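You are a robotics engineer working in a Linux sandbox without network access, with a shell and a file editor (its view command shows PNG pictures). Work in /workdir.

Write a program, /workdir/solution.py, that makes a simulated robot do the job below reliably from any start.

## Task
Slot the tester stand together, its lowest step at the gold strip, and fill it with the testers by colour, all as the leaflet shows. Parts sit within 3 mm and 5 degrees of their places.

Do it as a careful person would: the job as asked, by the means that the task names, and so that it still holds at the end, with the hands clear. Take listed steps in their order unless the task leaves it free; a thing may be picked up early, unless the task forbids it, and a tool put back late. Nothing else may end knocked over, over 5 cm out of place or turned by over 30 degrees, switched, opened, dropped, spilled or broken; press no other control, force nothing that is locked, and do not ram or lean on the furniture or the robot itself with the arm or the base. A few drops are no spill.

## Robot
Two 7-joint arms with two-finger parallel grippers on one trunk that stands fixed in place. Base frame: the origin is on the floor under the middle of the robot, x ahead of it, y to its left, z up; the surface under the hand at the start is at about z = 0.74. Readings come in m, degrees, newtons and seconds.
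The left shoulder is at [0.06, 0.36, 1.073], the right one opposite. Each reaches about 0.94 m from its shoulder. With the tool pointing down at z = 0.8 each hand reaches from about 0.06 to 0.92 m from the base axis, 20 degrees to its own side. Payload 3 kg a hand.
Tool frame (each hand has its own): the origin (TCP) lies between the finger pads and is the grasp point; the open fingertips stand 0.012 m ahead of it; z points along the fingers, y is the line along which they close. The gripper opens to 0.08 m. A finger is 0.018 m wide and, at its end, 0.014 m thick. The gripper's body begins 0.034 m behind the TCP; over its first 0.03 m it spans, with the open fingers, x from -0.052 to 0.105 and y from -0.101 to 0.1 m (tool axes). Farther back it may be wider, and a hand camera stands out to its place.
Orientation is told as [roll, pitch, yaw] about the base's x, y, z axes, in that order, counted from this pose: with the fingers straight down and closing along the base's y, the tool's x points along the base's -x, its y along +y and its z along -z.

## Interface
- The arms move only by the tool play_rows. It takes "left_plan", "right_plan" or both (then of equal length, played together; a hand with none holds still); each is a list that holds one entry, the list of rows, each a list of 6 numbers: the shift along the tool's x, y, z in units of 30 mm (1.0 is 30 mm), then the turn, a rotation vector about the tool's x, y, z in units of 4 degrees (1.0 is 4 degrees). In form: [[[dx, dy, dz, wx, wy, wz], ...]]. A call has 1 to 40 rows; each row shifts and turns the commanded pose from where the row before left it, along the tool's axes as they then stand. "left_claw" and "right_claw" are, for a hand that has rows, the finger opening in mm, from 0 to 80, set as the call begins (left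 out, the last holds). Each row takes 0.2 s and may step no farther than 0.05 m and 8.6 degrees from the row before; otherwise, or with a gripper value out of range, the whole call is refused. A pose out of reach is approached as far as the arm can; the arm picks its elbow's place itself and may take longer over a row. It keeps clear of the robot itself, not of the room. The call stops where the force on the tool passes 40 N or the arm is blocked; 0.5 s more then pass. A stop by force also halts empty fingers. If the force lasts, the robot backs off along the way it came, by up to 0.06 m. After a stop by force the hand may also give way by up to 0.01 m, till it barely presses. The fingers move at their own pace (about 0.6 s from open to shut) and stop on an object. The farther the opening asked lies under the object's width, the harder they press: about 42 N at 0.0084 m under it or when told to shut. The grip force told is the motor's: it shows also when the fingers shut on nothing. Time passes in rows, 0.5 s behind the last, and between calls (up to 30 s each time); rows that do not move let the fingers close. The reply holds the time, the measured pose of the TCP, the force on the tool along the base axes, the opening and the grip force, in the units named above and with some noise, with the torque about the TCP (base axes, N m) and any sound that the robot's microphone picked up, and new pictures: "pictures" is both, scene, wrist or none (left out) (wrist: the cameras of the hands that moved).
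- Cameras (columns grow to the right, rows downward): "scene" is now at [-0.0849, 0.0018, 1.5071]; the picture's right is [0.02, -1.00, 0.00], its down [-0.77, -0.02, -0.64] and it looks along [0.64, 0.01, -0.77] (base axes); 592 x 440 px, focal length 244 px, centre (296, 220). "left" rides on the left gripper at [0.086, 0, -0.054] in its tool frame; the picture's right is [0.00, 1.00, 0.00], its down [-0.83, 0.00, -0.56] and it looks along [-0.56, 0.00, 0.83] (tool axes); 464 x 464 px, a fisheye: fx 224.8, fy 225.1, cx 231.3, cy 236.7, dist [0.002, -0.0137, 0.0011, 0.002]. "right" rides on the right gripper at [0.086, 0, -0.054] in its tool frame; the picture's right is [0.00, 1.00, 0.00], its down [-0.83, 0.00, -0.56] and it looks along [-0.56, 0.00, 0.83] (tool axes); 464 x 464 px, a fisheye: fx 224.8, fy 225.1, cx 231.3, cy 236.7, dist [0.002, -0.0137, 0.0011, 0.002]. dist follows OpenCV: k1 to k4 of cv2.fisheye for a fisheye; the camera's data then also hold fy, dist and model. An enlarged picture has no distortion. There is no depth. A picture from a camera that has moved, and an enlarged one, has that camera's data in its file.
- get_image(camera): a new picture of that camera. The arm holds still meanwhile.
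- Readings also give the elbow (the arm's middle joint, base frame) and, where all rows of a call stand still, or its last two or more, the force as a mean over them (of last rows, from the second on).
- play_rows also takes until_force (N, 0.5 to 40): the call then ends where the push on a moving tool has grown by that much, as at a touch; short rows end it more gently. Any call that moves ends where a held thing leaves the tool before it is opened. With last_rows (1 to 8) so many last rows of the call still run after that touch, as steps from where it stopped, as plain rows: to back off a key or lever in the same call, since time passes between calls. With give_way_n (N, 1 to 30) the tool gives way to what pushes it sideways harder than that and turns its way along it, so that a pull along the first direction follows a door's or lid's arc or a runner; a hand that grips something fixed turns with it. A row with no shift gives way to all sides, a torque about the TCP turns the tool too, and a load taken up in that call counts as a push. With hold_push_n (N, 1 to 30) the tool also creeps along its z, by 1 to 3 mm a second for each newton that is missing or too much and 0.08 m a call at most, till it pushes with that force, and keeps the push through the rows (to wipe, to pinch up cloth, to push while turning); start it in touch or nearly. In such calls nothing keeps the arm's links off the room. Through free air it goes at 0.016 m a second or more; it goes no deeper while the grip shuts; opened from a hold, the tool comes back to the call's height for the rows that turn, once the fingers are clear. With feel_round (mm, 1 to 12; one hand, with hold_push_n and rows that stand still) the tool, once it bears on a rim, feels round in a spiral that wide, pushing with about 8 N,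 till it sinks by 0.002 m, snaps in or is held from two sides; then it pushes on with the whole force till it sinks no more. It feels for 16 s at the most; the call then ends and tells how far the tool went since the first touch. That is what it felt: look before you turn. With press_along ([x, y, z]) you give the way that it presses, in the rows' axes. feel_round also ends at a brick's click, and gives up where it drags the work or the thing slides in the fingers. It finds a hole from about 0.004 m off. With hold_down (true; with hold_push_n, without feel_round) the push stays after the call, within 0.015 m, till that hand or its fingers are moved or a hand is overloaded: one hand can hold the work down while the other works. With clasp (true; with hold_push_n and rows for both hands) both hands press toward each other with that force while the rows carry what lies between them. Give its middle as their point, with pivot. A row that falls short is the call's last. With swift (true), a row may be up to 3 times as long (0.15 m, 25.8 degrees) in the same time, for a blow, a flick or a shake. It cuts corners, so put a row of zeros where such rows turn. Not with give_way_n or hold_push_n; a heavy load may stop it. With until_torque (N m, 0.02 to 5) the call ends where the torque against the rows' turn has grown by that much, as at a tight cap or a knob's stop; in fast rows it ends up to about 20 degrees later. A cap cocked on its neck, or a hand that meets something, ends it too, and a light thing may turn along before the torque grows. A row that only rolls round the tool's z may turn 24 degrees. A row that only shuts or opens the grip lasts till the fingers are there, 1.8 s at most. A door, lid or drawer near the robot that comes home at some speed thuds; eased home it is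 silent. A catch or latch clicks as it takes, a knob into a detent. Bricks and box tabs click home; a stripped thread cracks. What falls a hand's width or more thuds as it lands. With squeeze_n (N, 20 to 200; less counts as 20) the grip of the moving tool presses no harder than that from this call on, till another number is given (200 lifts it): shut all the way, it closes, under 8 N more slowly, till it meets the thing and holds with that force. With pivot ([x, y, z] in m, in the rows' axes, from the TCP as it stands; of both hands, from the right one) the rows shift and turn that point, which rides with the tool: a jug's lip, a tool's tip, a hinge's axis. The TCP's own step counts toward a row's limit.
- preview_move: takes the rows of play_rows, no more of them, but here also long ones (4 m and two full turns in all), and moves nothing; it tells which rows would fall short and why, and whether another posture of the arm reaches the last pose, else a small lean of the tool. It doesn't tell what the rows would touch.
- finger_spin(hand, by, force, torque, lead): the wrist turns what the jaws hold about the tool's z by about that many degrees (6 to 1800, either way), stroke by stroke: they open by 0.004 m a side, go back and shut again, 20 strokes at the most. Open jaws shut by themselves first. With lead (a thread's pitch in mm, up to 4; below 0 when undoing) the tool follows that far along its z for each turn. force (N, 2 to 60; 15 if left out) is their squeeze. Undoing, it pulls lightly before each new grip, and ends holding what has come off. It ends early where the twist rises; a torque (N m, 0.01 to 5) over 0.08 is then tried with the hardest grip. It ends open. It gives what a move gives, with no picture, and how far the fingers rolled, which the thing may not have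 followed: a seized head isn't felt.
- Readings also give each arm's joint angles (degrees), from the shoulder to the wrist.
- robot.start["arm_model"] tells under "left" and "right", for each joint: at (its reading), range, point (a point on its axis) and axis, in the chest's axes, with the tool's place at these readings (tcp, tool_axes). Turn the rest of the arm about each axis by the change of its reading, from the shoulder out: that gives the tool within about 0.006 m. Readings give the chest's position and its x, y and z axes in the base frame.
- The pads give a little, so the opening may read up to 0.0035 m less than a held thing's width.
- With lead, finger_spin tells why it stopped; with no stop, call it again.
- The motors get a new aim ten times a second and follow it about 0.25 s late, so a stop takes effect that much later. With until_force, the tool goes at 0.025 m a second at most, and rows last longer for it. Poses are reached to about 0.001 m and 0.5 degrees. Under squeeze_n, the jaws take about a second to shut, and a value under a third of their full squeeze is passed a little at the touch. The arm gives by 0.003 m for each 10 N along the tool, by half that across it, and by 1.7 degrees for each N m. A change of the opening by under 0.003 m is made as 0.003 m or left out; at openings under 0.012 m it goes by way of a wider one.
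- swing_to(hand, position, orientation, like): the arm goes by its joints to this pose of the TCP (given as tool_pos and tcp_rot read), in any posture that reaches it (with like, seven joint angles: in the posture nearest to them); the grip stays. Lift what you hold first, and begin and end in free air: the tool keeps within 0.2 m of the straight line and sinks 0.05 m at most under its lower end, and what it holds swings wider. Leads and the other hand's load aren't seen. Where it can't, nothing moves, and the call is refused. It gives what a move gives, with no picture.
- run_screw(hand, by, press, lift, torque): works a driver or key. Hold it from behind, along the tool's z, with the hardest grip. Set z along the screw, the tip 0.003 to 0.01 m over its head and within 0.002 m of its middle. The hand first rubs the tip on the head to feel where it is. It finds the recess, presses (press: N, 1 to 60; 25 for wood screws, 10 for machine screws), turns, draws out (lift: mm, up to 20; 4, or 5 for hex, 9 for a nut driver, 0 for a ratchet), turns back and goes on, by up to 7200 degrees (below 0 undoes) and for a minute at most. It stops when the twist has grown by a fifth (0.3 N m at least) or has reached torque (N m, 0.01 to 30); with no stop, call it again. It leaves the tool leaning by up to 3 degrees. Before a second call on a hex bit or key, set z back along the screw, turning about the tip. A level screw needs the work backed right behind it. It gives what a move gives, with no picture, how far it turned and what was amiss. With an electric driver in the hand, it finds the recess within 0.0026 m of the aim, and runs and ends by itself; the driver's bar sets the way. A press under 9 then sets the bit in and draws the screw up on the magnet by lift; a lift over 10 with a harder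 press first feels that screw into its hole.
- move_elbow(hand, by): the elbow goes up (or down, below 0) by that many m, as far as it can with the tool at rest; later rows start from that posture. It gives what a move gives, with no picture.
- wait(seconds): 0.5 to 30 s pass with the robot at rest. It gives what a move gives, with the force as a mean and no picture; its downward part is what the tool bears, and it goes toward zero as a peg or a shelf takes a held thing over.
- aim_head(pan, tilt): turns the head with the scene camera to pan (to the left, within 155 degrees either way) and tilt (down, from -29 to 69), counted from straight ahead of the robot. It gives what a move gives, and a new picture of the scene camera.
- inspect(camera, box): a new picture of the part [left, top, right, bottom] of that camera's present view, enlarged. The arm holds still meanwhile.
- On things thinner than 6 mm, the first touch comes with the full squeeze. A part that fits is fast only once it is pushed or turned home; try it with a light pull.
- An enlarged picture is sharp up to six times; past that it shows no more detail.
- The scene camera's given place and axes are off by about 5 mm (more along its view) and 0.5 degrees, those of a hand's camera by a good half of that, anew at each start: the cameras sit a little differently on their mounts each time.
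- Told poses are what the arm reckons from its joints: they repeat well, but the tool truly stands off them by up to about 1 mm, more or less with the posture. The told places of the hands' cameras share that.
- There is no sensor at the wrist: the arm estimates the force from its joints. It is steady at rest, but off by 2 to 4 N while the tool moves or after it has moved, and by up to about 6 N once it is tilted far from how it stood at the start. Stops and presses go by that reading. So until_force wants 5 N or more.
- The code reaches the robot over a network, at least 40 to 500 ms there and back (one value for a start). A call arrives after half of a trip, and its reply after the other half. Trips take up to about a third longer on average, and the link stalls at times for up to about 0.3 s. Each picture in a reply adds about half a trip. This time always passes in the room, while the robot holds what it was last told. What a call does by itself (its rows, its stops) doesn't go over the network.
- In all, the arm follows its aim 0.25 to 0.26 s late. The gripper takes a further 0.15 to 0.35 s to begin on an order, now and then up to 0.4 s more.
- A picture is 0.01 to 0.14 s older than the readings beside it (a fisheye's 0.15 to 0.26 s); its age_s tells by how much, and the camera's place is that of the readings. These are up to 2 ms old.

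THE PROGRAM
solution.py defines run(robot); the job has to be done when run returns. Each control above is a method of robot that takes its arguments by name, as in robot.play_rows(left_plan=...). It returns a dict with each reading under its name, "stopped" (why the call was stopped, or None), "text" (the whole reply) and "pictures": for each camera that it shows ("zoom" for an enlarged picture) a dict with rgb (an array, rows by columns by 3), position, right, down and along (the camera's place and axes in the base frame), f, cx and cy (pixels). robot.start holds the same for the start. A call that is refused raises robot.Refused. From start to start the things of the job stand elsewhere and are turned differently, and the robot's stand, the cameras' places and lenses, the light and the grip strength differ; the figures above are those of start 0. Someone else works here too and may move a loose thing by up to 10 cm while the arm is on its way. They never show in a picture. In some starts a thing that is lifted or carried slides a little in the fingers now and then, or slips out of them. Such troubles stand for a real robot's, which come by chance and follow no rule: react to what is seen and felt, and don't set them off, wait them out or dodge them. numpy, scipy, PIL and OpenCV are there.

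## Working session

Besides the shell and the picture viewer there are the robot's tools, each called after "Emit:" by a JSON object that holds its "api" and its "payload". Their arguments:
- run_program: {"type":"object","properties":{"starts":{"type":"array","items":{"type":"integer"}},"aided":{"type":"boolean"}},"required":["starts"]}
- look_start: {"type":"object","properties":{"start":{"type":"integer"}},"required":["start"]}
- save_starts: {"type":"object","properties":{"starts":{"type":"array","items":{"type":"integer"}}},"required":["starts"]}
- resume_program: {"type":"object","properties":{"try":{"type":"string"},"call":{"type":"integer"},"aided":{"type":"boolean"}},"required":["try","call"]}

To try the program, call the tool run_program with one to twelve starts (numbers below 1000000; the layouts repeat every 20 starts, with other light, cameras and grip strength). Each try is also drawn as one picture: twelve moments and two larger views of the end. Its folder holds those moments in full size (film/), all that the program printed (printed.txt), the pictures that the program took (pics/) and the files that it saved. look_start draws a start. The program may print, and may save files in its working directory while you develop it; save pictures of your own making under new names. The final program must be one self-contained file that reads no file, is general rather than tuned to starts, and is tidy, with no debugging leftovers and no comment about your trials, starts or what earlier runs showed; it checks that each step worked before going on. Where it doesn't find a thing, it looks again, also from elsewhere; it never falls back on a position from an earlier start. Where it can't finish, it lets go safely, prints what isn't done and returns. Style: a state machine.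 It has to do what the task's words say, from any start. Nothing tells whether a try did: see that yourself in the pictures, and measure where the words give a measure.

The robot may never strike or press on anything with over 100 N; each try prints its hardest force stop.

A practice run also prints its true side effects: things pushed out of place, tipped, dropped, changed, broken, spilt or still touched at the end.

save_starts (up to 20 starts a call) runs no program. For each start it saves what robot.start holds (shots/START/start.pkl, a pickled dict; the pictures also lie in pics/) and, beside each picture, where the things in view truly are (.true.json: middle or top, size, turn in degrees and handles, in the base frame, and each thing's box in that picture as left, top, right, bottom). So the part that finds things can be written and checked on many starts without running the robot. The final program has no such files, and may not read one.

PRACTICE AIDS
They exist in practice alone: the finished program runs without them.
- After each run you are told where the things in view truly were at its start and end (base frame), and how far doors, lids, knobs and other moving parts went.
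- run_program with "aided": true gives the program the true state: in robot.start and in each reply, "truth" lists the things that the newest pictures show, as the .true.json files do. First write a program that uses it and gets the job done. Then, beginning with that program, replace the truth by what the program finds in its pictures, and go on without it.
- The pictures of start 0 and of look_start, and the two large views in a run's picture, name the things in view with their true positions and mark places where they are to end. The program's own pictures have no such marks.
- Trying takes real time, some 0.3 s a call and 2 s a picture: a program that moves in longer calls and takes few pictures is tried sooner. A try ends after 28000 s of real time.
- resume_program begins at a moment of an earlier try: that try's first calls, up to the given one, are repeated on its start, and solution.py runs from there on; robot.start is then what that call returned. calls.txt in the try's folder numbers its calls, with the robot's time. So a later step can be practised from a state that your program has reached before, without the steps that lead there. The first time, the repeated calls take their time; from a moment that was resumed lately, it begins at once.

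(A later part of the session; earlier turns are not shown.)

```bash
cd /workdir && cat src/00_head.py src/30_kinematics.py src/50_world.py
```

```text
"""Slot the tester stand together and fill it with the testers, as its leaflet shows.

The job runs as a state machine (class Job). Things are found by their colours and then measured by
fitting their edges in the pictures; each one is measured again in the fingers and in its seat.
Lengths are in millimetres and angles in degrees; a pose is a 4 x 4 matrix in the base frame.
"""
from dataclasses import dataclass
from functools import cache, cached_property

import cv2
import numpy as np
from scipy.optimize import least_squares
from scipy.spatial import cKDTree
from scipy.spatial.transform import Rotation

TABLE_Z = 740.0


# ---------------------------------------------------------------------------------------------------
# Poses
# ---------------------------------------------------------------------------------------------------

def frame(position=(0, 0, 0), axes=None):
    pose = np.eye(4)
    pose[:3, 3] = position
    if axes is not None:
        pose[:3, :3] = axes
    return pose


def shift(x=0.0, y=0.0, z=0.0):
    return frame((x, y, z))


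def turn(x=0.0, y=0.0, z=0.0):
    """A turn by a rotation vector."""
    return frame(axes=Rotation.from_rotvec([x, y, z], degrees=True).as_matrix())


def nudge(change):
    """The pose for six numbers: a shift and a rotation vector."""
    return shift(*change[:3]) @ turn(*change[3:6])


def change_of(pose):
    """The six numbers of a pose; the reverse of nudge."""
    return np.r_[pose[:3, 3], Rotation.from_matrix(pose[:3, :3]).as_rotvec(degrees=True)]


def inverse(pose):
    return frame(-pose[:3, :3].T @ pose[:3, 3], pose[:3, :3].T)


def apply(pose, points):
    return np.asarray(points, float) @ pose[:3, :3].T + pose[:3, 3]


def yaw_of(pose):
    """How far a pose is turned about the vertical, judged by its y axis."""
    return np.degrees(np.arctan2(-pose[0, 1], pose[1, 1]))


def tilt_of(pose):
    return np.degrees(np.arccos(np.clip(pose[2, 2], -1, 1)))


def raised(pose, height):
    return shift(z=height) @ pose


def distance(a, b):
    return float(np.linalg.norm(a[:3, 3] - b[:3, 3]))


def angle_between(a, b):
    return float(np.linalg.norm(change_of(inverse(a) @ b)[3:]))


def unit(vectors):
    vectors = np.asarray(vectors, float)
    return vectors / np.maximum(np.linalg.norm(vectors, axis=-1, keepdims=True), 1e-9)


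def grid(*axes):
    return np.stack(np.meshgrid(*axes, indexing="ij"), -1).reshape(-1, len(axes))


def slab(x0, x1, y0, y1, z, step=22):
    return grid(*[np.linspace(a, b, int((b - a) / step) + 1) for a, b in ((x0, x1), (y0, y1))], [z])


def circle(radius, count=24, centre=(0, 0)):
    angles = np.arange(count) * 2 * np.pi / count
    return np.c_[np.cos(angles), np.sin(angles)] * radius + centre


def rectangle(x0, x1, y0, y1):
    return np.array([(x0, y0), (x1, y0), (x1, y1), (x0, y1)], float)


# ---------------------------------------------------------------------------------------------------
# The hand and the arm as geometry
# ---------------------------------------------------------------------------------------------------

DOWN = turn(y=180)  # the tool with its fingers straight down, closing along y, its camera toward -x
PALM = [box(-18, 18, -101, 101, -105, -34), box(-52, -18, -17, 17, -81, -45)]
CAMERA_AND_WRIST = [box(75, 110, -13, 13, -81, -47), box(18, 85, -13, 13, -102, -72), cylinder(90, -150, -108),
                    cylinder(50, -260, -150)]


def fingers(opening):
    return [box(-9, 9, side * opening / 2, side * (opening / 2 + thickness), *span)
            for side in (-1, 1) for thickness, span in ((14.5, (-12, 12)), (21, (-22, -12)), (26, (-34, -22)))]


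@cache
def hand_skin(opening):
    return np.concatenate([solid.skin(7) for solid in fingers(opening)] + [solid.skin(12) for solid in PALM + CAMERA_AND_WRIST])


def tool_pose(position, yaw=0.0, lean=0.0):
    """The tool pointing down, turned by yaw, with the hand leaning toward its camera's side."""
    return shift(*position) @ turn(z=yaw) @ turn(y=-lean) @ DOWN


class Chain:
    """An arm's joints; works on many postures at once."""
    LIMB_RADIUS = 68

    def __init__(self, model, chest):
        self.rest = np.array(model["at"], float)
        self.axes = unit(model["axis"]) @ chest[:3, :3].T
        self.points = apply(chest, np.array(model["point"]) * 1000)
        self.low, self.high = np.array(model["range"], float).T
        axes = Rotation.from_matrix(np.array(model["tool_axes"]).T).as_matrix()
        self.tool = chest @ frame(np.array(model["tcp"]) * 1000, axes)
        self.shoulder = self.points[0]
        self.upper_arm = cylinder(165, -90, 340).moved(frame(self.shoulder))  # the room that the robot keeps free round it

    def forward(self, joints):
        """The tool's poses, and each joint's axis and point."""
        pose = np.tile(np.eye(4), (len(joints), 1, 1))
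        axes, points = [], []
        for axis, point, angle in zip(self.axes, self.points, np.radians(joints - self.rest).T):
            axes.append(pose[:, :3, :3] @ axis)
            points.append(pose[:, :3, :3] @ point + pose[:, :3, 3])
            step = np.tile(np.eye(4), (len(joints), 1, 1))
            step[:, :3, :3] = Rotation.from_rotvec(angle[:, None] * axis).as_matrix()
            step[:, :3, 3] = point - step[:, :3, :3] @ point
            pose = pose @ step
        return pose @ self.tool, np.stack(axes, 1), np.stack(points, 1)

    def limbs(self, joints):
        """The middles of balls that fill the forearm, with its bulge at one side of the wrist."""
        _, axes, points = self.forward(joints)
        line = points[:, 3, None] + (points[:, 4] - points[:, 3])[:, None] * np.linspace(0, 1, 7)[:, None]
        return np.concatenate([line, line[:, -2:] + 65 * np.sign(self.axes[0, 2]) * axes[:, 5, None]], 1)

    def first_guess(self, poses):
        """Elbow-up postures that face the poses, with the last joint turned to suit them."""
        offset = poses[:, :3, 3] - 200 * poses[:, :3, 2] - self.shoulder
        joints = np.tile([0.0, 25, 0, 95, 0, 60, 0], (len(poses), 1))
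        joints[:, 0] = np.degrees(np.arctan2(offset[:, 1], offset[:, 0])) * np.sign(self.axes[0, 2])
        tools, axes, _ = self.forward(joints)
        across = np.cross(tools[:, :3, 1], poses[:, :3, 1])
        roll = np.degrees(np.arctan2((across * axes[:, 6]).sum(1), (tools[:, :3, 1] * poses[:, :3, 1]).sum(1)))
        middle = (self.low[6] + self.high[6]) / 2
        joints[:, 6] = (roll - middle + 180) % 360 - 180 + middle
        return joints

    def solve(self, poses, guess=None):
        """Postures for the poses, upright or near the guess, and the room left to the joints' ends (below 0 if out of reach)."""
        poses = np.asarray(poses)
        joints = self.first_guess(poses) if guess is None else np.array(np.broadcast_to(guess, (len(poses), 7)))
        low = np.maximum(self.low, [-180, -180, -180, 30, -180, -180, -360])
        upright = np.array([0, 0, 0.25, 0, 0.05, 0, 0]) * (guess is None)
        for step in range(30):
            tools, axes, points = self.forward(joints)
            twist = Rotation.from_matrix(poses[:, :3, :3] @ tools[:, :3, :3].transpose(0, 2, 1)).as_rotvec()
            error = np.c_[(poses[:, :3, 3] - tools[:, :3, 3]) / 300, twist]
            jacobian = np.concatenate([np.cross(axes, tools[:, None, :3, 3] - points) / 300, axes], 2)
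            solver = jacobian @ np.linalg.inv(jacobian.transpose(0, 2, 1) @ jacobian + 0.002 * np.eye(6))
            crowding = np.maximum(low + 25 - joints, 0) - np.maximum(joints + 25 - self.high, 0)
            wish = np.radians(0.8 * crowding - upright * joints)[..., None] * (step < 24)
            change = wish + solver @ (error[..., None] - jacobian.transpose(0, 2, 1) @ wish)
            joints += np.clip(np.degrees(change[..., 0]), -20, 20)
        room = np.minimum(joints - low, self.high - joints).min(1)
        return joints, np.where(np.abs(error).max(1) < 0.003, room, -99.0)

# ---------------------------------------------------------------------------------------------------
# The things of the job, and where they are
# ---------------------------------------------------------------------------------------------------

# The leaflet's steps from the top one down, each from left to right as seen from the gold strip.
LEAFLET_ROWS = (
    ("spray", SPRAY, BOTTLE_POCKETS, ("pink", "purple", "teal", "black")),
    ("dropper", DROPPER, BOTTLE_POCKETS, ("brown", "red", "orange", "blue")),
    ("pot", POT, POT_POCKETS, ("white", "yellow", "green")),
)
TESTER_MATERIALS = {"black": "black sign", "brown": "brown walnut"}
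POCKET_FLOOR = 4
SEATED_WITHIN = 5.5  # the most that any point of a seated thing may seem to stand too high
UPRIGHT_WITHIN = 7   # and the most that it may seem to lean
MOST_FAILURES = 12   # for one thing


@dataclass
class Grip:
    tool: np.ndarray  # the tool's pose in the thing's frame
    width: float      # the gap between the fingers when they hold it
    opening: float    # the gap while they go round it
    cost: float = 0.0
    lying: bool = False  # whether it is for a thing on its side

    @property
    def release(self):
        return self.width + (6 if self.lying else 8)

    def squared(self, local):
        """A thing's pose in the fingers, set midway between the pads and square to them."""
        return nudge(change_of(local @ self.tool) * (1, 0, 1, 0, 1, 0)) @ inverse(self.tool)


@dataclass(eq=False)
class Thing:
    name: str
    shape: Shape
    looks: Looks = None
    grips: list = ()
    turns: tuple = (0,)       # turns about its upright axis that leave it the same
    seat: np.ndarray = None   # its place on the plinth
    depth: float = 0.0        # how far it slides down into that place
    bite: float = 0.0         # the last stretch of that, over which it can no longer catch
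    supports: tuple = ()      # the things that take it there
    entry: tuple = ()         # poses, counted from the seat, by which it goes in
    parent: object = None     # the plinth, the rack or the arm that bears it; None on the table
    local: np.ndarray = None  # its pose on the parent; None while it is not found
    fallen: Looks = None      # how a tester shows on its side
    grip: Grip = None         # how the fingers hold it
    grasped: np.ndarray = None  # its pose in the fingers when they shut, or after it last slid in them
    lost_at: np.ndarray = None  # its last pose before it went missing
    failures: int = 0         # steps with it that went wrong
    bad_tries: tuple = ()     # the arm, grip and turn of each of those
    catches: int = 0          # times that it caught on its way in

    @property
    def pose(self):
        return self.local if self.parent is None else self.parent.pose @ self.local

    @property
    def is_round(self):
        return isinstance(self.shape, Turned)

    @property
    def is_lying(self):
        """Whether it is on its side; a cheek that leans on something has to be taken in the same way."""
        return tilt_of(self.pose) > (10 if self.shape is CHEEK else 45)

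    @property
    def upright_grips(self):
        return [grip for grip in self.grips if not grip.lying]

    def set(self, pose, parent=None):
        self.parent, self.local = parent, pose if parent is None else inverse(parent.pose) @ pose

    def hold(self, arm, grip, pose):
        self.parent, self.grip = arm, grip
        self.local = self.grasped = grip.squared(inverse(arm.pose) @ pose)

    def forget(self):
        self.lost_at = self.pose
        self.parent = self.local = None

    def height_over(self, pose, goal):
        """How far the thing at pose stands over the goal, at its worst point."""
        points = np.zeros((1, 3)) if self.is_round else self.shape.skin
        return float((apply(pose, points) - apply(goal, points))[:, 2].max())

    def is_seated_at(self, pose):
        """Whether a thing that was put in its seat stands right at the measured pose."""
        return self.height_over(pose, self.pose) < SEATED_WITHIN and tilt_of(pose) < UPRIGHT_WITHIN


def corner_first(along, height, tilt):
    """A cheek tipped over the front corner of its tenon."""
    return shift(along - 80, 0, height - 14) @ turn(y=-tilt) @ shift(80, 0, 14)


def make_parts(plinth):
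    """The stand's parts, in the order in which they go on."""
    cheek_grips = [Grip(tool_pose((along, 0, height), yaw, lean), 9, 26, cost) for along, height, yaw, lean, cost in
                   ((31, 64, 0, 20, 0), (24, 70, 0, 11, 0.5), (24, 76, 0, 20, 1.2), (24, 76, 0, 30, 1.4), (24, 76, 180, -24, 1.6))]
    cheek_grips += [Grip(shift(87, 0, height) @ turn(x=-side * 90) @ tool_pose((0, 0, 11.6), way * side * 90, way * lean),
                         30, 44, lean / 200, lying=True)
                    for height in (107, 126) for side in (1, -1) for way in (1, -1) for lean in (25, 45)]
    # The corner dips into the slot and slides up to its end; then the rest of the tenon is sure to fit.
    entry = (corner_first(4, 20, 4), corner_first(4, 8, 4), corner_first(-1.2, 8, 4), corner_first(-1.2, 7, 0))
    cheeks = tuple(Thing(f"{side} cheek", CHEEK, None, cheek_grips, (0,), shift(x, 5) @ turn(z=90), 14, 10, (plinth,), entry)
                   for side, x in (("left", -CHEEK_X), ("right", CHEEK_X)))
    brace_grips = [Grip(tool_pose((-50, 0, 30), 0, lean), 6, 24, abs(lean) / 50) for lean in (0, 12, -10)]
    brace_grips += [Grip(shift(-70, side * 10.2, 20) @ turn(x=-side * 90) @ DOWN, 40, 54, lying=True) for side in (1, -1)]
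    brace = Thing("cross brace", BRACE, None, brace_grips, (0, 180), shift(0, 10, 12), 40, 16, cheeks)
    sign_grips = [Grip(tool_pose((-55, 0, 89), 0, 20), 6, 24)]
    sign = Thing("header sign", SIGN, None, sign_grips, (0, 180), shift(0, 92, 99), 36, 10, cheeks)
    shelves = []
    for name, (middle, height) in zip(("pot shelf", "middle shelf", "top shelf"), STEPS):
        shape, webs = (POT_SHELF, (-32, 32)) if name == "pot shelf" else (BOTTLE_SHELF, (0, -50, 50))
        grips = [Grip(tool_pose((x, 0, 17.2), 90), 26.5, 35, abs(x) / 100) for x in webs]
        shelves.append(Thing(name, shape, shelf_looks(shape), grips, (0, 180), shift(0, middle + 5, height), 12, 8, cheeks))
    return [*cheeks, brace, *shelves, sign]


def tester_grips(shape):
    """By the cap from above; on its side, aslant by the cap to stand it up, or by the body to lay it elsewhere."""
    (height, width), slants = ((31, 39.5), (36, 48)) if shape is POT else ((71, 18.5), (45, 55))
    grips = [Grip(tool_pose((x, 0, height), 0, lean), width, width + 13, cost)
             for x, lean, cost in ((0, 20, 0), (0, 28, 0.2), (0, 10, 0.25), (0, 0, 0.5), (-5, 45, 1.6), (0, -35, 1.6))]
    grips += [Grip(tool_pose((-3, 0, height + 3 * (shape is POT)), 0, lean), width, width + 13, 0, True) for lean in slants]
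    body = 2 * shape.radius - 0.5
    from_side = [tool_pose((-3, 0, 0.35 * shape.height + 5), 0, 90) @ turn(z=roll) for roll in (0, 180)]
    grips += [Grip(tool, body, body + 13, 0, True) for tool in from_side]
    if shape is POT:
        grips += [Grip(tool_pose((0, 0, 20.5), 0, 90) @ turn(z=roll), 40.5, 54, 0.3, True) for roll in (90, -90)]
    return grips


def make_testers(shelves):
    """The testers, in the order in which they go in."""
    testers = []
    for (kind, shape, pockets, colours), shelf in zip(LEAFLET_ROWS, shelves[::-1]):
        for x, colour in zip(pockets, colours):
            materials = TESTER_MATERIALS.get(colour, colour)
            testers.append(Thing(f"{colour} {kind}", shape, tester_looks(shape, materials), tester_grips(shape),
                                 tuple(range(0, 360, 15)), shelf.seat @ shift(x, 0, POCKET_FLOOR), 12 - POCKET_FLOOR, 0, (shelf,),
                                 fallen=lying_looks(shape, materials)))
    return testers


class World:
    """What is known of the table, kept up to date from the pictures."""

    def __init__(self):
        self.plinth = Thing("plinth", PLINTH, PLINTH_LOOKS)
        self.rack = Thing("rack", RACK, RACK_LOOKS)
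        self.leaflet = Thing("leaflet", LEAFLET, LEAFLET_LOOKS)
        self.parts = make_parts(self.plinth)
        self.cheeks, self.brace, self.shelves, self.sign = self.parts[:2], self.parts[2], self.parts[3:6], self.parts[6]
        self.racked = [*self.cheeks, self.brace, self.sign]
        self.testers = make_testers(self.shelves)
        self.things = [self.plinth, self.rack, self.leaflet] + self.parts + self.testers
        self.table = None  # the outline of the table's top

    def children(self, parent):
        return [thing for thing in self.things if thing.parent is parent and thing.local is not None]

    def missing(self):
        return [thing for thing in self.things if thing.local is None]

    def unseated(self):
        return [thing for thing in self.parts + self.testers if thing.parent is not self.plinth]

    def waiting(self):
        """What is still to be seated, in order; a tester that was given up doesn't hold up the others."""
        return [thing for thing in self.unseated() if not (thing.is_round and thing.failures >= MOST_FAILURES)]

    def sought(self):
        """The thing that has to be found before the work goes on, or None: the next one, or one that was dropped."""
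        waiting = self.waiting()
        return next((thing for thing in waiting if thing.local is None and (thing is waiting[0] or thing.grip)), None)

    def held(self):
        return [thing for thing in self.things if isinstance(thing.parent, Arm)]

    def note_losses(self):
        for thing in self.held():
            if thing.parent.is_empty:
                thing.forget()

    def frame_of(self, root):
        """The root with the flat parts that it bears."""
        return [root] + [child for child in self.children(root) if not child.is_round]

    def loose_testers(self):
        return [thing for thing in self.children(None) if thing.is_round]

    def solids(self, without=()):
        return [solid for thing in self.things if thing.local is not None and thing not in without
                for solid in moved(thing.shape.solids, thing.pose)]

    def on_table(self, points, margin):
        return all(cv2.pointPolygonTest(self.table, (float(x), float(y)), True) > margin for x, y, *_ in points)

    def area_round(self, pose, reach):
        return overlap(self.table, rectangle(-reach, reach, -reach, reach) + pose[:2, 3])

    def fit_group(self, members, root, views, prior, jumps=2):
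        """Measure the pose of root by the edges of members, which are root itself or things that it bears."""
        shape = Shape()
        for member in members:
            shape.add(member.shape, inverse(root.pose) @ member.pose)
        level = inverse(root.pose) @ shift(*root.pose[:3, 3]) @ turn(z=yaw_of(root.pose))
        return fit_pose(shape, views, root.pose, prior, self.solids(members), level, jumps)

    def measure(self, thing, views, within=5.0):
        """Measure a thing that stands on the table, with all that it bears."""
        if thing.is_round:
            return fit_pose(thing.shape, views, thing.pose, (within, within, 0, 0, 0, 0), self.solids([thing]))
        return self.fit_group(self.frame_of(thing), thing, views, (within, within, 0, 0, 0, 1 + within / 5), 2 + (within > 10))

    def align(self, view):
        """Set a far camera right against the stand, for one picture."""
        fit = self.fit_group(self.frame_of(self.plinth), self.plinth, [view], (3, 3, 3, 0.1, 0.1, 0.2))
        if fit.quality > 0.5:
            view.pose = self.plinth.pose @ inverse(fit.pose) @ view.pose
        return view

    def measure_seat(self, thing, seat, view):
        """Where a thing's seat is, judged by the parts that take it."""
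        members = thing.supports if thing.is_round else self.frame_of(self.plinth)
        fit = self.fit_group(members, self.plinth, [view], (1.2, 1.2, 1.2, 0, 0, 0.3), jumps=1)
        return (fit.pose if fit.quality > 0.4 else self.plinth.pose) @ seat

    def measure_hold(self, thing, views):
        """Measure how a thing sits in the fingers; tells whether the pictures show it there."""
        arm, blockers, best = thing.parent, self.solids([thing]), None
        if arm.is_empty:
            return False
        start, pivot = arm.pose @ thing.grasped, inverse(thing.grasped)
        for drop, slide, twist in ((0, 1.2, 0.5), (6, 5, 2), (18, 5, 2), (6, 10, 14)):
            fit = fit_pose(thing.shape, views, raised(start, -drop), (slide, 1, slide, 0.5, twist, 0.5), blockers, pivot)
            if best is None or fit.beats(best):
                best = fit
            if best.quality > 0.85:
                break
        thing.set(best.pose, arm)
        square = thing.grip.squared(thing.local)
        if best.quality > 0.5 and (distance(best.pose, start) > 3 or angle_between(best.pose, start) > 1.5):
            thing.grasped = square
        if len(views) > 1:  # how it lies across the fingers is for the hand's own camera to tell
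            across = (0, 0.8, 0, 0.2, 0, 0.2)
            thing.set(fit_pose(thing.shape, views[:1], arm.pose @ square, across, blockers, inverse(square), jumps=1).pose, arm)
        return best.quality > 0.3

    def measure_seated(self, thing, views, seat):
        """Measure a thing that should be in its seat, but may be perched on it or lean out of it."""
        blockers, half = self.solids([thing]), thing.depth / 2
        fit = fit_pose(thing.shape, views, seat, (1.5, 1.5, 3, 1, 1, 1), blockers)
        others = []
        if fit.quality < 0.85:
            others += [fit_pose(thing.shape, views, raised(seat, half), (3, 3, half, 2, 3, 1), blockers, jumps=3)]
        if fit.quality < 0.6 and thing.is_round:
            others += [fit_pose(thing.shape, views, raised(seat, half) @ turn(*lean), (2, 2, 2, 5, 5, 0), blockers, jumps=3)
                       for lean in circle(20, 8)]
        other = max(others, key=lambda other: other.quality, default=fit)
        return other if other.beats(fit) else fit

    def note_perched(self, things, view):
        """Count seated things as loose again where they show lifted out of their seats; tells whether any does."""
        for thing in things:
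            fit = self.measure_seated(thing, [view], thing.pose)
            if fit.quality > 0.55 and not thing.is_seated_at(fit.pose):
                thing.set(fit.pose)
        return any(thing.parent is not self.plinth for thing in things)

    def find(self, thing, views, near=None, upright=False):
        """Look for a thing on the table, or on its part near a pose; tells whether it was found."""
        if thing in self.racked:
            return thing.local is not None
        area = self.table if near is None else self.area_round(near, 150)
        blockers = self.solids([thing] + self.children(thing))
        found = thing.looks.find(views, blockers, area)
        if thing.fallen and not upright and (not found or found[0][0] < 0.6):
            found += [(0.85 * merit, pose) for merit, pose in thing.fallen.find(views, blockers, area)]
        if thing in self.shelves:
            found = [(merit, pose) for merit, pose in found if shelf_kind(views, pose) is thing.shape]
        merit, pose = max(found, key=lambda item: item[0], default=(0, None))
        if merit < 0.3:
            return False
        thing.set(pose)
        if thing is self.rack:
            for part, (_, slot) in zip(self.racked, RACK_SLOTS):
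                if part.local is None:
                    part.parent, part.local = thing, slot
        return True

    def landings(self, thing):
        """Where to look for a thing that left the fingers, before the bare table is searched."""
        if thing.grip is None:
            return []
        if thing.is_round:
            seat = self.plinth.pose @ thing.seat
            return [seat] if distance(thing.lost_at, seat) < 150 else []
        return [thing.lost_at] + [self.rack.pose, self.plinth.pose] * (thing in self.racked)

    def find_dropped(self, thing, views, near):
        """Look for a thing at its seat, and for a flat part also near a pose; tells whether it was found."""
        blockers, area = self.solids([thing]), self.area_round(near, 250)
        fits = [self.measure_seated(thing, views, self.plinth.pose @ thing.seat)]
        if thing in self.racked:  # back in its slot, toppled beside it, or standing or lying flat elsewhere
            slot = self.rack.pose @ RACK_SLOTS[self.racked.index(thing)][1]
            foot = shift(z=thing.shape.skin[:, 2].min())
            starts = [slot @ shift(along, 0, abs(along) / 2) @ turn(y=-along / 4) for along in (0, -15, 15)]
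            for looks in board_looks(thing.shape, "sign black" if thing is self.sign else "wood"):
                starts += [pose for _, pose in looks.find(views, blockers, area)[:1]]
            fits += [fit_pose(thing.shape, views, start, (8, 2, 4, 3, 3, 1), blockers, jumps=3) for start in starts]
            toppled = [raised(slot @ foot, 16) @ turn(x=roll) @ inverse(foot) for roll in range(-90, 91, 9)]
            toppled = [fit_pose(thing.shape, views, start, (8, 8, 6, 4, 2, 2), blockers, foot, jumps=3) for start in toppled]
            fits += [fit_pose(thing.shape, views, fit.pose, (3, 3, 3, 2, 2, 2), blockers)
                     for fit in sorted(toppled, key=lambda fit: -fit.quality)[:4]]
        if thing in self.shelves:  # on the table, or askew on another shelf or on the stand
            starts = [pose for level in (0, 10, 25, 45, 70, 95, 115)
                      for _, pose in shelf_looks(thing.shape, level).find(views, blockers, area)[:2]]
            askew = [fit_pose(thing.shape, views, start, (8, 8, 6, 10, 4, 3), blockers, jumps=3) for start in starts]
            fits += [fit for fit in askew if fit.quality > 0.55]
        fits = fits[:1] + [fit for fit in fits[1:] if not thing.shape.overlaps(fit.pose, blockers)]
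        fit = max(fits, key=lambda fit: fit.quality * min(fit.count, 300))
        if fit.quality > 0.45:
            on_rack = clearance(apply(fit.pose, thing.shape.skin), moved(RACK.solids, self.rack.pose)) < 3
            thing.set(fit.pose, self.rack if on_rack else None)
        return fit.quality > 0.45

    def track(self, thing, view, least_shown=0.0):
        """Follow a thing that stands on the table in a new picture; tells whether the picture shows it."""
        fit = self.measure(thing, [view])
        if fit.count < 25 or fit.shown < least_shown:
            return False
        if thing.is_lying and thing.is_round:
            return self.find(thing, [view], near=thing.pose)
        if fit.quality < 0.6 and not thing.is_round:
            wide = self.measure(thing, [view], within=16)
            fit = wide if wide.beats(fit) else fit
        by_colour = thing.is_round and thing.pose[2, 3] < TABLE_Z + 20  # testers on the table differ by that alone
        if fit.quality > 0.5 and (not by_colour or thing.looks.score([view], fit.pose, self.solids([thing])) > 0.3):
            thing.set(fit.pose)
            return True
        if thing in (self.plinth, self.rack):
            return self.find_loaded(thing, [view], fit)
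        if thing in self.racked:
            return fit.quality > 0.4
        return self.find(thing, [view], near=thing.pose, upright=fit.quality > 0.5)

    def find_loaded(self, thing, views, here):
        """Look all round its last place for the plinth or the rack, with what it bears; here is its fit at that place."""
        former, fits = thing.pose, []
        by_colour = thing.looks.find(views, self.solids([thing] + self.children(thing)), self.table)
        for start in [shift(*offset) @ former for offset in np.r_[circle(40, 6), circle(80, 12)]] + [pose for _, pose in by_colour]:
            thing.set(start)
            fits.append(self.measure(thing, views, within=20))
        fit = max(fits, key=lambda fit: fit.quality ** 3 * fit.count)
        fit = fit if fit.quality > 0.55 and fit.beats(here) else here
        thing.set(fit.pose if fit.quality > 0.4 else former)
        return fit.quality > 0.4

    def track_around(self, point, view, target):
        """Follow the target and what stands near the point; tells whether the picture shows the target."""
        shown = self.track(target, view)
        for thing in self.children(None):
            if thing not in (target, self.leaflet) and np.linalg.norm(thing.pose[:2, 3] - point[:2]) < 200:
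                self.track(thing, view, least_shown=0.7 if thing.is_round else 0.3)
        return shown
```

```bash
cd /workdir && cat src/60_planning.py
```

```text
# ---------------------------------------------------------------------------------------------------
# Planning: which arm, which grip, which way
# ---------------------------------------------------------------------------------------------------

LEAST_ROOM = 5.0    # degrees to a joint's end
LEAST_GAP = 3.0     # between the hand and what it must not touch; less for a thing that is hard to get at
RULED_OUT = -99.0
HOOK = tool_pose((1.7, 0, -4.7), 0, -35) @ shift(9, 0, -12)  # the open fingertips with their edges in a slot
SEAT_TURNS = {0: 0.0, 12: 0.15, -12: 0.15, 24: 0.4, -24: 0.4}  # a tester goes in with the camera toward the gold strip


def spread(points, poses):
    return points @ poses[:, :3, :3].transpose(0, 2, 1) + poses[:, None, :3, 3]


@dataclass
class Plan:
    """One thing's way: the arm takes it, turned by turn, with the grip, and sets it at the goal."""
    thing: Thing
    arm: Arm
    grip: Grip
    turn: float
    goal: np.ndarray = None  # on the plinth if seating, else in the base frame
    seating: bool = False

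    @property
    def pick(self):
        return self.thing.pose @ turn(z=self.turn) @ self.grip.tool


class Planner:
    def __init__(self, world, arms):
        self.world, self.arms = world, arms

    def room(self, arm, poses):
        """The joints' room at each pose and on the way down to it, and the postures there."""
        poses = np.array(poses)
        joints, room = arm.chain.solve(np.concatenate([poses, raised(poses, 120)]))
        return room.reshape(2, -1).min(0), joints[:len(poses)]

    def rate(self, arm, poses, opening, solids, failures=0):
        """How well the arm can work at each pose, from 0 to 2; far below 0 where it can't."""
        room, joints = self.room(arm, poses)
        merits, reached = np.full(len(room), RULED_OUT), room > LEAST_ROOM
        if reached.any():
            solids = solids + [other.chain.upper_arm for other in self.arms if other is not arm]
            skins = spread(hand_skin(opening), np.array(poses)[reached])
            gaps = np.minimum(clearance(skins, solids), clearance(arm.chain.limbs(joints[reached]), solids) - Chain.LIMB_RADIUS)
            across = np.maximum(-np.array(poses)[reached, 1, 3] * np.sign(arm.chain.shoulder[1]) - 80, 0)
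            merit = np.minimum(room[reached], 30) / 30 + np.minimum(gaps, 15) / 15 - across / 250
            clear = (gaps > max(0, LEAST_GAP - failures / 2)) & (skins[..., 2].min(1) > TABLE_Z)
            merits[reached] = np.where(clear, merit, RULED_OUT)
        return merits

    def seat_goals(self, thing):
        """The poses on the plinth in which a thing may be seated, with their costs."""
        if thing.is_round:
            return [(thing.seat @ turn(z=90 + yaw), cost) for yaw, cost in SEAT_TURNS.items()]
        return [(thing.seat @ turn(z=yaw), yaw / 600) for yaw in thing.turns]

    def plan(self, thing, arms, goals, seating=False, ignoring=()):
        """The best plan that brings a thing to one of the goals, or None."""
        solids = self.world.solids([thing, thing.parent, *ignoring, *self.world.held()])
        base = self.world.plinth.pose if seating else np.eye(4)
        best, best_merit = None, RULED_OUT / 2
        for arm in arms:
            for grip in [grip for grip in thing.grips if grip.lying == thing.is_lying]:
                picks = [thing.pose @ turn(z=yaw) @ grip.tool for yaw in thing.turns]
                takes = self.rate(arm, picks, grip.opening, solids, thing.failures)
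                takes -= [angle_between(arm.aim, pick) / 500 for pick in picks]
                takes -= [sum(0.3 * (1 + (tried is grip and abs(yaw - turned) < 40)) for by, tried, turned in thing.bad_tries if by is arm)
                          for yaw in thing.turns]
                puts = np.zeros(1)
                if goals and takes.max() > RULED_OUT / 2:
                    puts = self.rate(arm, [base @ goal @ grip.tool for goal, _ in goals], grip.release, solids)
                    puts -= [cost for _, cost in goals]
                merit = takes.max() + puts.max() - grip.cost - distance(arm.aim, picks[0]) / 3000
                if merit > best_merit:
                    goal = goals[puts.argmax()][0] if goals else None
                    best, best_merit = Plan(thing, arm, grip, thing.turns[takes.argmax()], goal, seating), merit
        return best

    def plan_seating(self, thing, arms, ignoring=()):
        if thing.is_lying and not thing.is_round:  # first a cheek is stood on the table, and a brace changes hands
            return self.plan(thing, arms, self.spare_goals(thing) if thing.shape is CHEEK else [], ignoring=ignoring)
        return self.plan(thing, arms, self.seat_goals(thing), True, ignoring)

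    def plan_held(self, thing, goals, seating):
        """The best way to set a thing at one of the goals as it sits in the fingers, or None."""
        arm, grip = thing.parent, thing.grip
        base = self.world.plinth.pose if seating else np.eye(4)
        poses = [base @ goal @ inverse(thing.local) for goal, _ in goals]
        merits = self.rate(arm, poses, grip.release, self.world.solids(self.world.held())) - [cost for _, cost in goals]
        return Plan(thing, arm, grip, 0, goals[merits.argmax()][0], seating) if merits.max() > RULED_OUT / 2 else None

    def is_clear(self, plan):
        solids = self.world.solids([plan.thing, plan.thing.parent])
        return self.rate(plan.arm, [plan.pick], plan.grip.opening, solids, plan.thing.failures)[0] > RULED_OUT

    def hand_space(self, plan):
        """Points on the hand where the plan takes its thing, and where it seats it."""
        poses = [plan.pick] + ([self.world.plinth.pose @ plan.goal @ plan.grip.tool] if plan.seating else [])
        return spread(hand_skin(plan.grip.opening), np.array(poses)).reshape(-1, 3)

    def seating_room(self, thing, arm, bases):
        """The joints' room for seating a thing with the arm, at each pose of the plinth."""
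        goals, grips = [goal for goal, _ in self.seat_goals(thing)], thing.upright_grips
        if thing.is_round:
            goals, grips = goals[:1], grips[:1]
        elif thing.local is not None and thing.parent not in self.arms and not thing.is_lying:
            grips = [grip for grip in grips
                     if self.room(arm, [thing.pose @ turn(z=yaw) @ grip.tool for yaw in thing.turns])[0].max() > LEAST_ROOM]
        if not grips:
            return np.full(len(bases), RULED_OUT)
        poses = [base @ goal @ grip.tool for base in bases for goal in goals for grip in grips]
        return self.room(arm, poses)[0].reshape(len(bases), -1).max(1)

    def can_seat(self, thing, arm):
        """Whether the arm can work at the thing's seat, once no loose tester is in the way."""
        world, grips = self.world, thing.upright_grips
        poses = [world.plinth.pose @ goal @ grip.tool for goal, _ in self.seat_goals(thing) for grip in grips]
        return self.rate(arm, poses, grips[0].release, world.solids([thing, *world.loose_testers(), *world.held()])).max() > RULED_OUT

    def spare_goals(self, thing, keep_clear=()):
        """Free places on the table from where the thing can be taken again later, with their costs."""
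        world, foot = self.world, thing.shape.skin[:, 2].min()
        spots = grid(np.arange(320, 720, 25), np.arange(-600, 601, 25), (0,) if thing.is_round else (0, 90))
        spots = [shift(x, y, TABLE_Z) @ turn(z=yaw) for x, y, yaw in spots]
        width = 2 if thing.is_round and thing.is_lying else 1
        skins = spread(thing.shape.skin[::6] * (width, width, 0) + (0, 0, 15), np.array(spots))
        gaps = clearance(skins, world.solids([thing]))
        if len(keep_clear):
            gaps = np.minimum(gaps, cKDTree(keep_clear[:, :2]).query(skins[..., :2])[0].min(1))
        takers = [thing.parent] if thing is world.sign else [arm for arm in self.arms if self.can_seat(thing, arm)] or self.arms
        costs = [min(distance(spot, frame(arm.chain.shoulder)) for arm in takers) for spot in spots]
        costs = np.maximum(np.array(costs) - 700, 0) / 50 - np.minimum(gaps, 70) / 40
        costs += [np.interp(distance(spot, thing.pose), (0, 60, 800), (2, 0, 1)) for spot in spots]
        best = [i for i in np.argsort(costs) if gaps[i] > 22 and world.on_table(skins[i, ::4], 20 if thing.is_round else 70)][:40]
        yaws = (0, 90, 180, 270) if thing.is_round else (0, 180)
        rests = [(shift(z=-foot) @ turn(z=yaw), 0) for yaw in yaws]
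        if thing is world.brace:  # held by its edges, it can only be laid flat
            rests += [(shift(z=3) @ turn(z=yaw) @ turn(x=roll) @ shift(z=-20), 3) for yaw in yaws for roll in (90, -90)]
        if thing.fallen:  # one that can't be stood up yet is laid with its top toward the robot
            rests += [(turn(z=yaw) @ thing.fallen.rest, 3) for yaw in (150, 180, 210)]
        if thing.parent in self.arms:  # as a last resort, it is set down as it hangs in the fingers
            hang = frame(axes=thing.pose[:3, :3])
            rests += [(raised(hang, -apply(hang, thing.shape.skin)[:, 2].min()), 12)]
        goals = [(spots[i] @ rest, costs[i] + cost) for i in best for rest, cost in rests]
        if thing.shape is CHEEK and goals:
            goals = [(goal, cost - ease) for (goal, cost), ease in zip(goals, self.retaking(thing, [goal for goal, _ in goals]))]
        return goals

    def retaking(self, cheek, poses):
        """How well a cheek can be taken at each pose with a grip that serves for its seat."""
        solids, merits = self.world.solids([cheek, *self.world.held()]), [np.full(len(poses), -10.0)]
        for arm in self.arms:
            for grip in cheek.upright_grips:
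                if self.room(arm, [self.world.plinth.pose @ cheek.seat @ grip.tool])[0] > LEAST_ROOM:
                    merits.append(self.rate(arm, np.array(poses) @ grip.tool, grip.opening, solids) - grip.cost)
        return np.max(merits, 0)

    def plinth_way(self, goal, hook=None):
        """Points that the plinth covers on its way to a pose, with the hand that draws it by the hook."""
        start, points = self.world.plinth.pose, slab(-135, 135, -112, 112, -14, 15)
        poses = [shift(*(share * (goal - start)[:3, 3])) @ start for share in np.linspace(0, 1, 8)]
        if hook is not None:
            points = np.r_[points, apply(hook, hand_skin(80))]
        return spread(points, np.array(poses)).reshape(-1, 3)

    def workplace(self):
        """The nearest pose to which the plinth can be drawn so that all the seats are in reach; None if it is there."""
        world = self.world
        fixed = world.solids([world.plinth, *world.children(world.plinth), *world.testers])
        offsets = sorted(grid(np.arange(-300, 101, 20), np.arange(-160, 161, 20)), key=np.linalg.norm)
        bases = [shift(*offset) @ world.plinth.pose for offset in offsets]
        least = min(12.0, clearance(self.plinth_way(bases[0]), fixed) - 2)
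        bases = bases[:1] + [base for base in bases[1:] if world.on_table(apply(base, border(135, 112, 0)[::5]), 5)
                             and clearance(self.plinth_way(base), fixed) > least]
        best, best_room = None, RULED_OUT
        for batch in [bases[:1]] + [bases[k:k + 25] for k in range(1, len(bases), 25)]:
            rooms = np.min([np.max([self.seating_room(thing, arm, batch) for arm in self.arms], 0)
                            for thing in world.waiting()], 0)
            for base, room in zip(batch, rooms):
                if room > best_room + 1:
                    best, best_room = base, room
                if room > (LEAST_ROOM + 4 if base is bases[0] else LEAST_ROOM + 12):
                    return None if base is bases[0] else base
        return None if best is bases[0] else best

    def plan_drag(self, goal, arms):
        """The arm and the tool's pose on the plinth for drawing it to a pose by one of its slots, or two Nones."""
        plinth = self.world.plinth
        y = 5 + np.copysign(23, (inverse(plinth.pose) @ goal)[1, 3])  # a finger lies against the slot's leading end
        hooks = np.array([shift(x, y) @ turn(z=yaw) @ HOOK for x in (-CHEEK_X, CHEEK_X) for yaw in (0, 180)])
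        for ignoring in ((), self.world.loose_testers()):
            solids = self.world.solids([plinth, *ignoring])
            merits = np.array([sum(self.rate(arm, base @ hooks, 80, solids) for base in (plinth.pose, goal)) for arm in arms])
            arm, hook = np.unravel_index(merits.argmax(), merits.shape)
            if merits.max() > RULED_OUT / 2:
                return arms[arm], hooks[hook]
        return None, None

    def viewpoint(self, arm, point, yaw, height):
        """A pose within reach from which the hand's camera, turned by yaw from the arm's bearing, sees the point."""
        way = np.array(point[:2]) - arm.chain.shoulder[:2]
        yaw = np.degrees(np.arctan2(way[1], way[0])) + yaw * (1 if arm.side == "right" else -1)
        spots = [point[:2] - unit(way) * back for back in range(0, 400, 20)]
        poses = [tool_pose((*spot, TABLE_Z + height), yaw, -10) @ shift(x=-25) for spot in spots]
        return poses[int(np.argmax(np.minimum(self.rate(arm, poses, 80, self.world.solids()), 1.4)))]

    def route(self, arm, goal):
        """The lowest clear way over to the goal: the pose to rise to, and for each swing its poses and last posture."""
        held = self.world.children(arm)
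        skin = np.concatenate([hand_skin(round(arm.gap))[::3]] + [apply(thing.local, thing.shape.skin) for thing in held])
        solids = self.world.solids(held)
        for other in self.arms:
            if other is not arm:
                solids += other.solids
        shares = np.linspace(0, 1, 25)
        best, best_gap = None, -np.inf
        for stations in self.ways(arm, goal):
            joints = np.concatenate([a + shares[:, None] * (b - a) for (_, a), (_, b) in zip(stations, stations[1:])])
            tools = arm.chain.forward(joints)[0]
            skins = spread(skin, tools)
            gaps = np.minimum(clearance(skins, solids), skins[..., 2].min(1) - TABLE_Z)
            gaps = np.minimum(gaps, clearance(arm.chain.limbs(joints), solids) - Chain.LIMB_RADIUS + 10)
            gap = (gaps - np.interp(np.linspace(0, 1, len(gaps)), (0, 0.2, 0.8, 1), (18, 35, 35, 18))).min()
            if gap > best_gap:
                best, best_gap = (stations, joints, tools), gap
            if gap > 0:
                break
        stations, joints, tools = best
        swings = []
        for first, (end, last) in zip(range(0, len(tools), 25), stations[1:]):
            leg = tools[first:first + 25, :3, 3]
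            strays = np.linalg.norm(leg - leg[0] - shares[:, None] * (leg[-1] - leg[0]), axis=1).max() > 150
            if strays or leg[:, 2].min() < min(leg[0, 2], leg[-1, 2]) - 35:
                swings.append((tools[first + 3:first + 13:3], joints[first + 12]))
                first += 12
            swings.append(([*tools[first + 3:first - first % 25 + 24:3], end], last))
        return stations[0][0], swings

    def ways(self, arm, goal):
        """Ever higher ways to the goal, straight or by way of the arm's own side, as lists of (pose, posture)."""
        heights = np.arange(min(arm.aim[2, 3], goal[2, 3]) // 25 * 25, 1250, 25)
        columns = []
        for pose, guess in ((arm.aim, arm.joints), (goal, None)):
            poses = [raised(pose, max(0, height - pose[2, 3])) for height in heights]
            joints, room = arm.chain.solve(poses, guess)
            highest = np.maximum.accumulate(np.where(room > 2, np.arange(len(poses)), 0))
            columns.append([(poses[k], joints[k]) for k in highest])
        for height, start, end in zip(heights, *columns):
            yield [start, end]
            if height > 1050:
                hub = frame((420, 0.5 * arm.chain.shoulder[1], height), end[0][:3, :3])
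                joints, room = arm.chain.solve([hub], end[1])
                if room[0] > 2:
                    yield [start, (hub, joints[0]), end]
```

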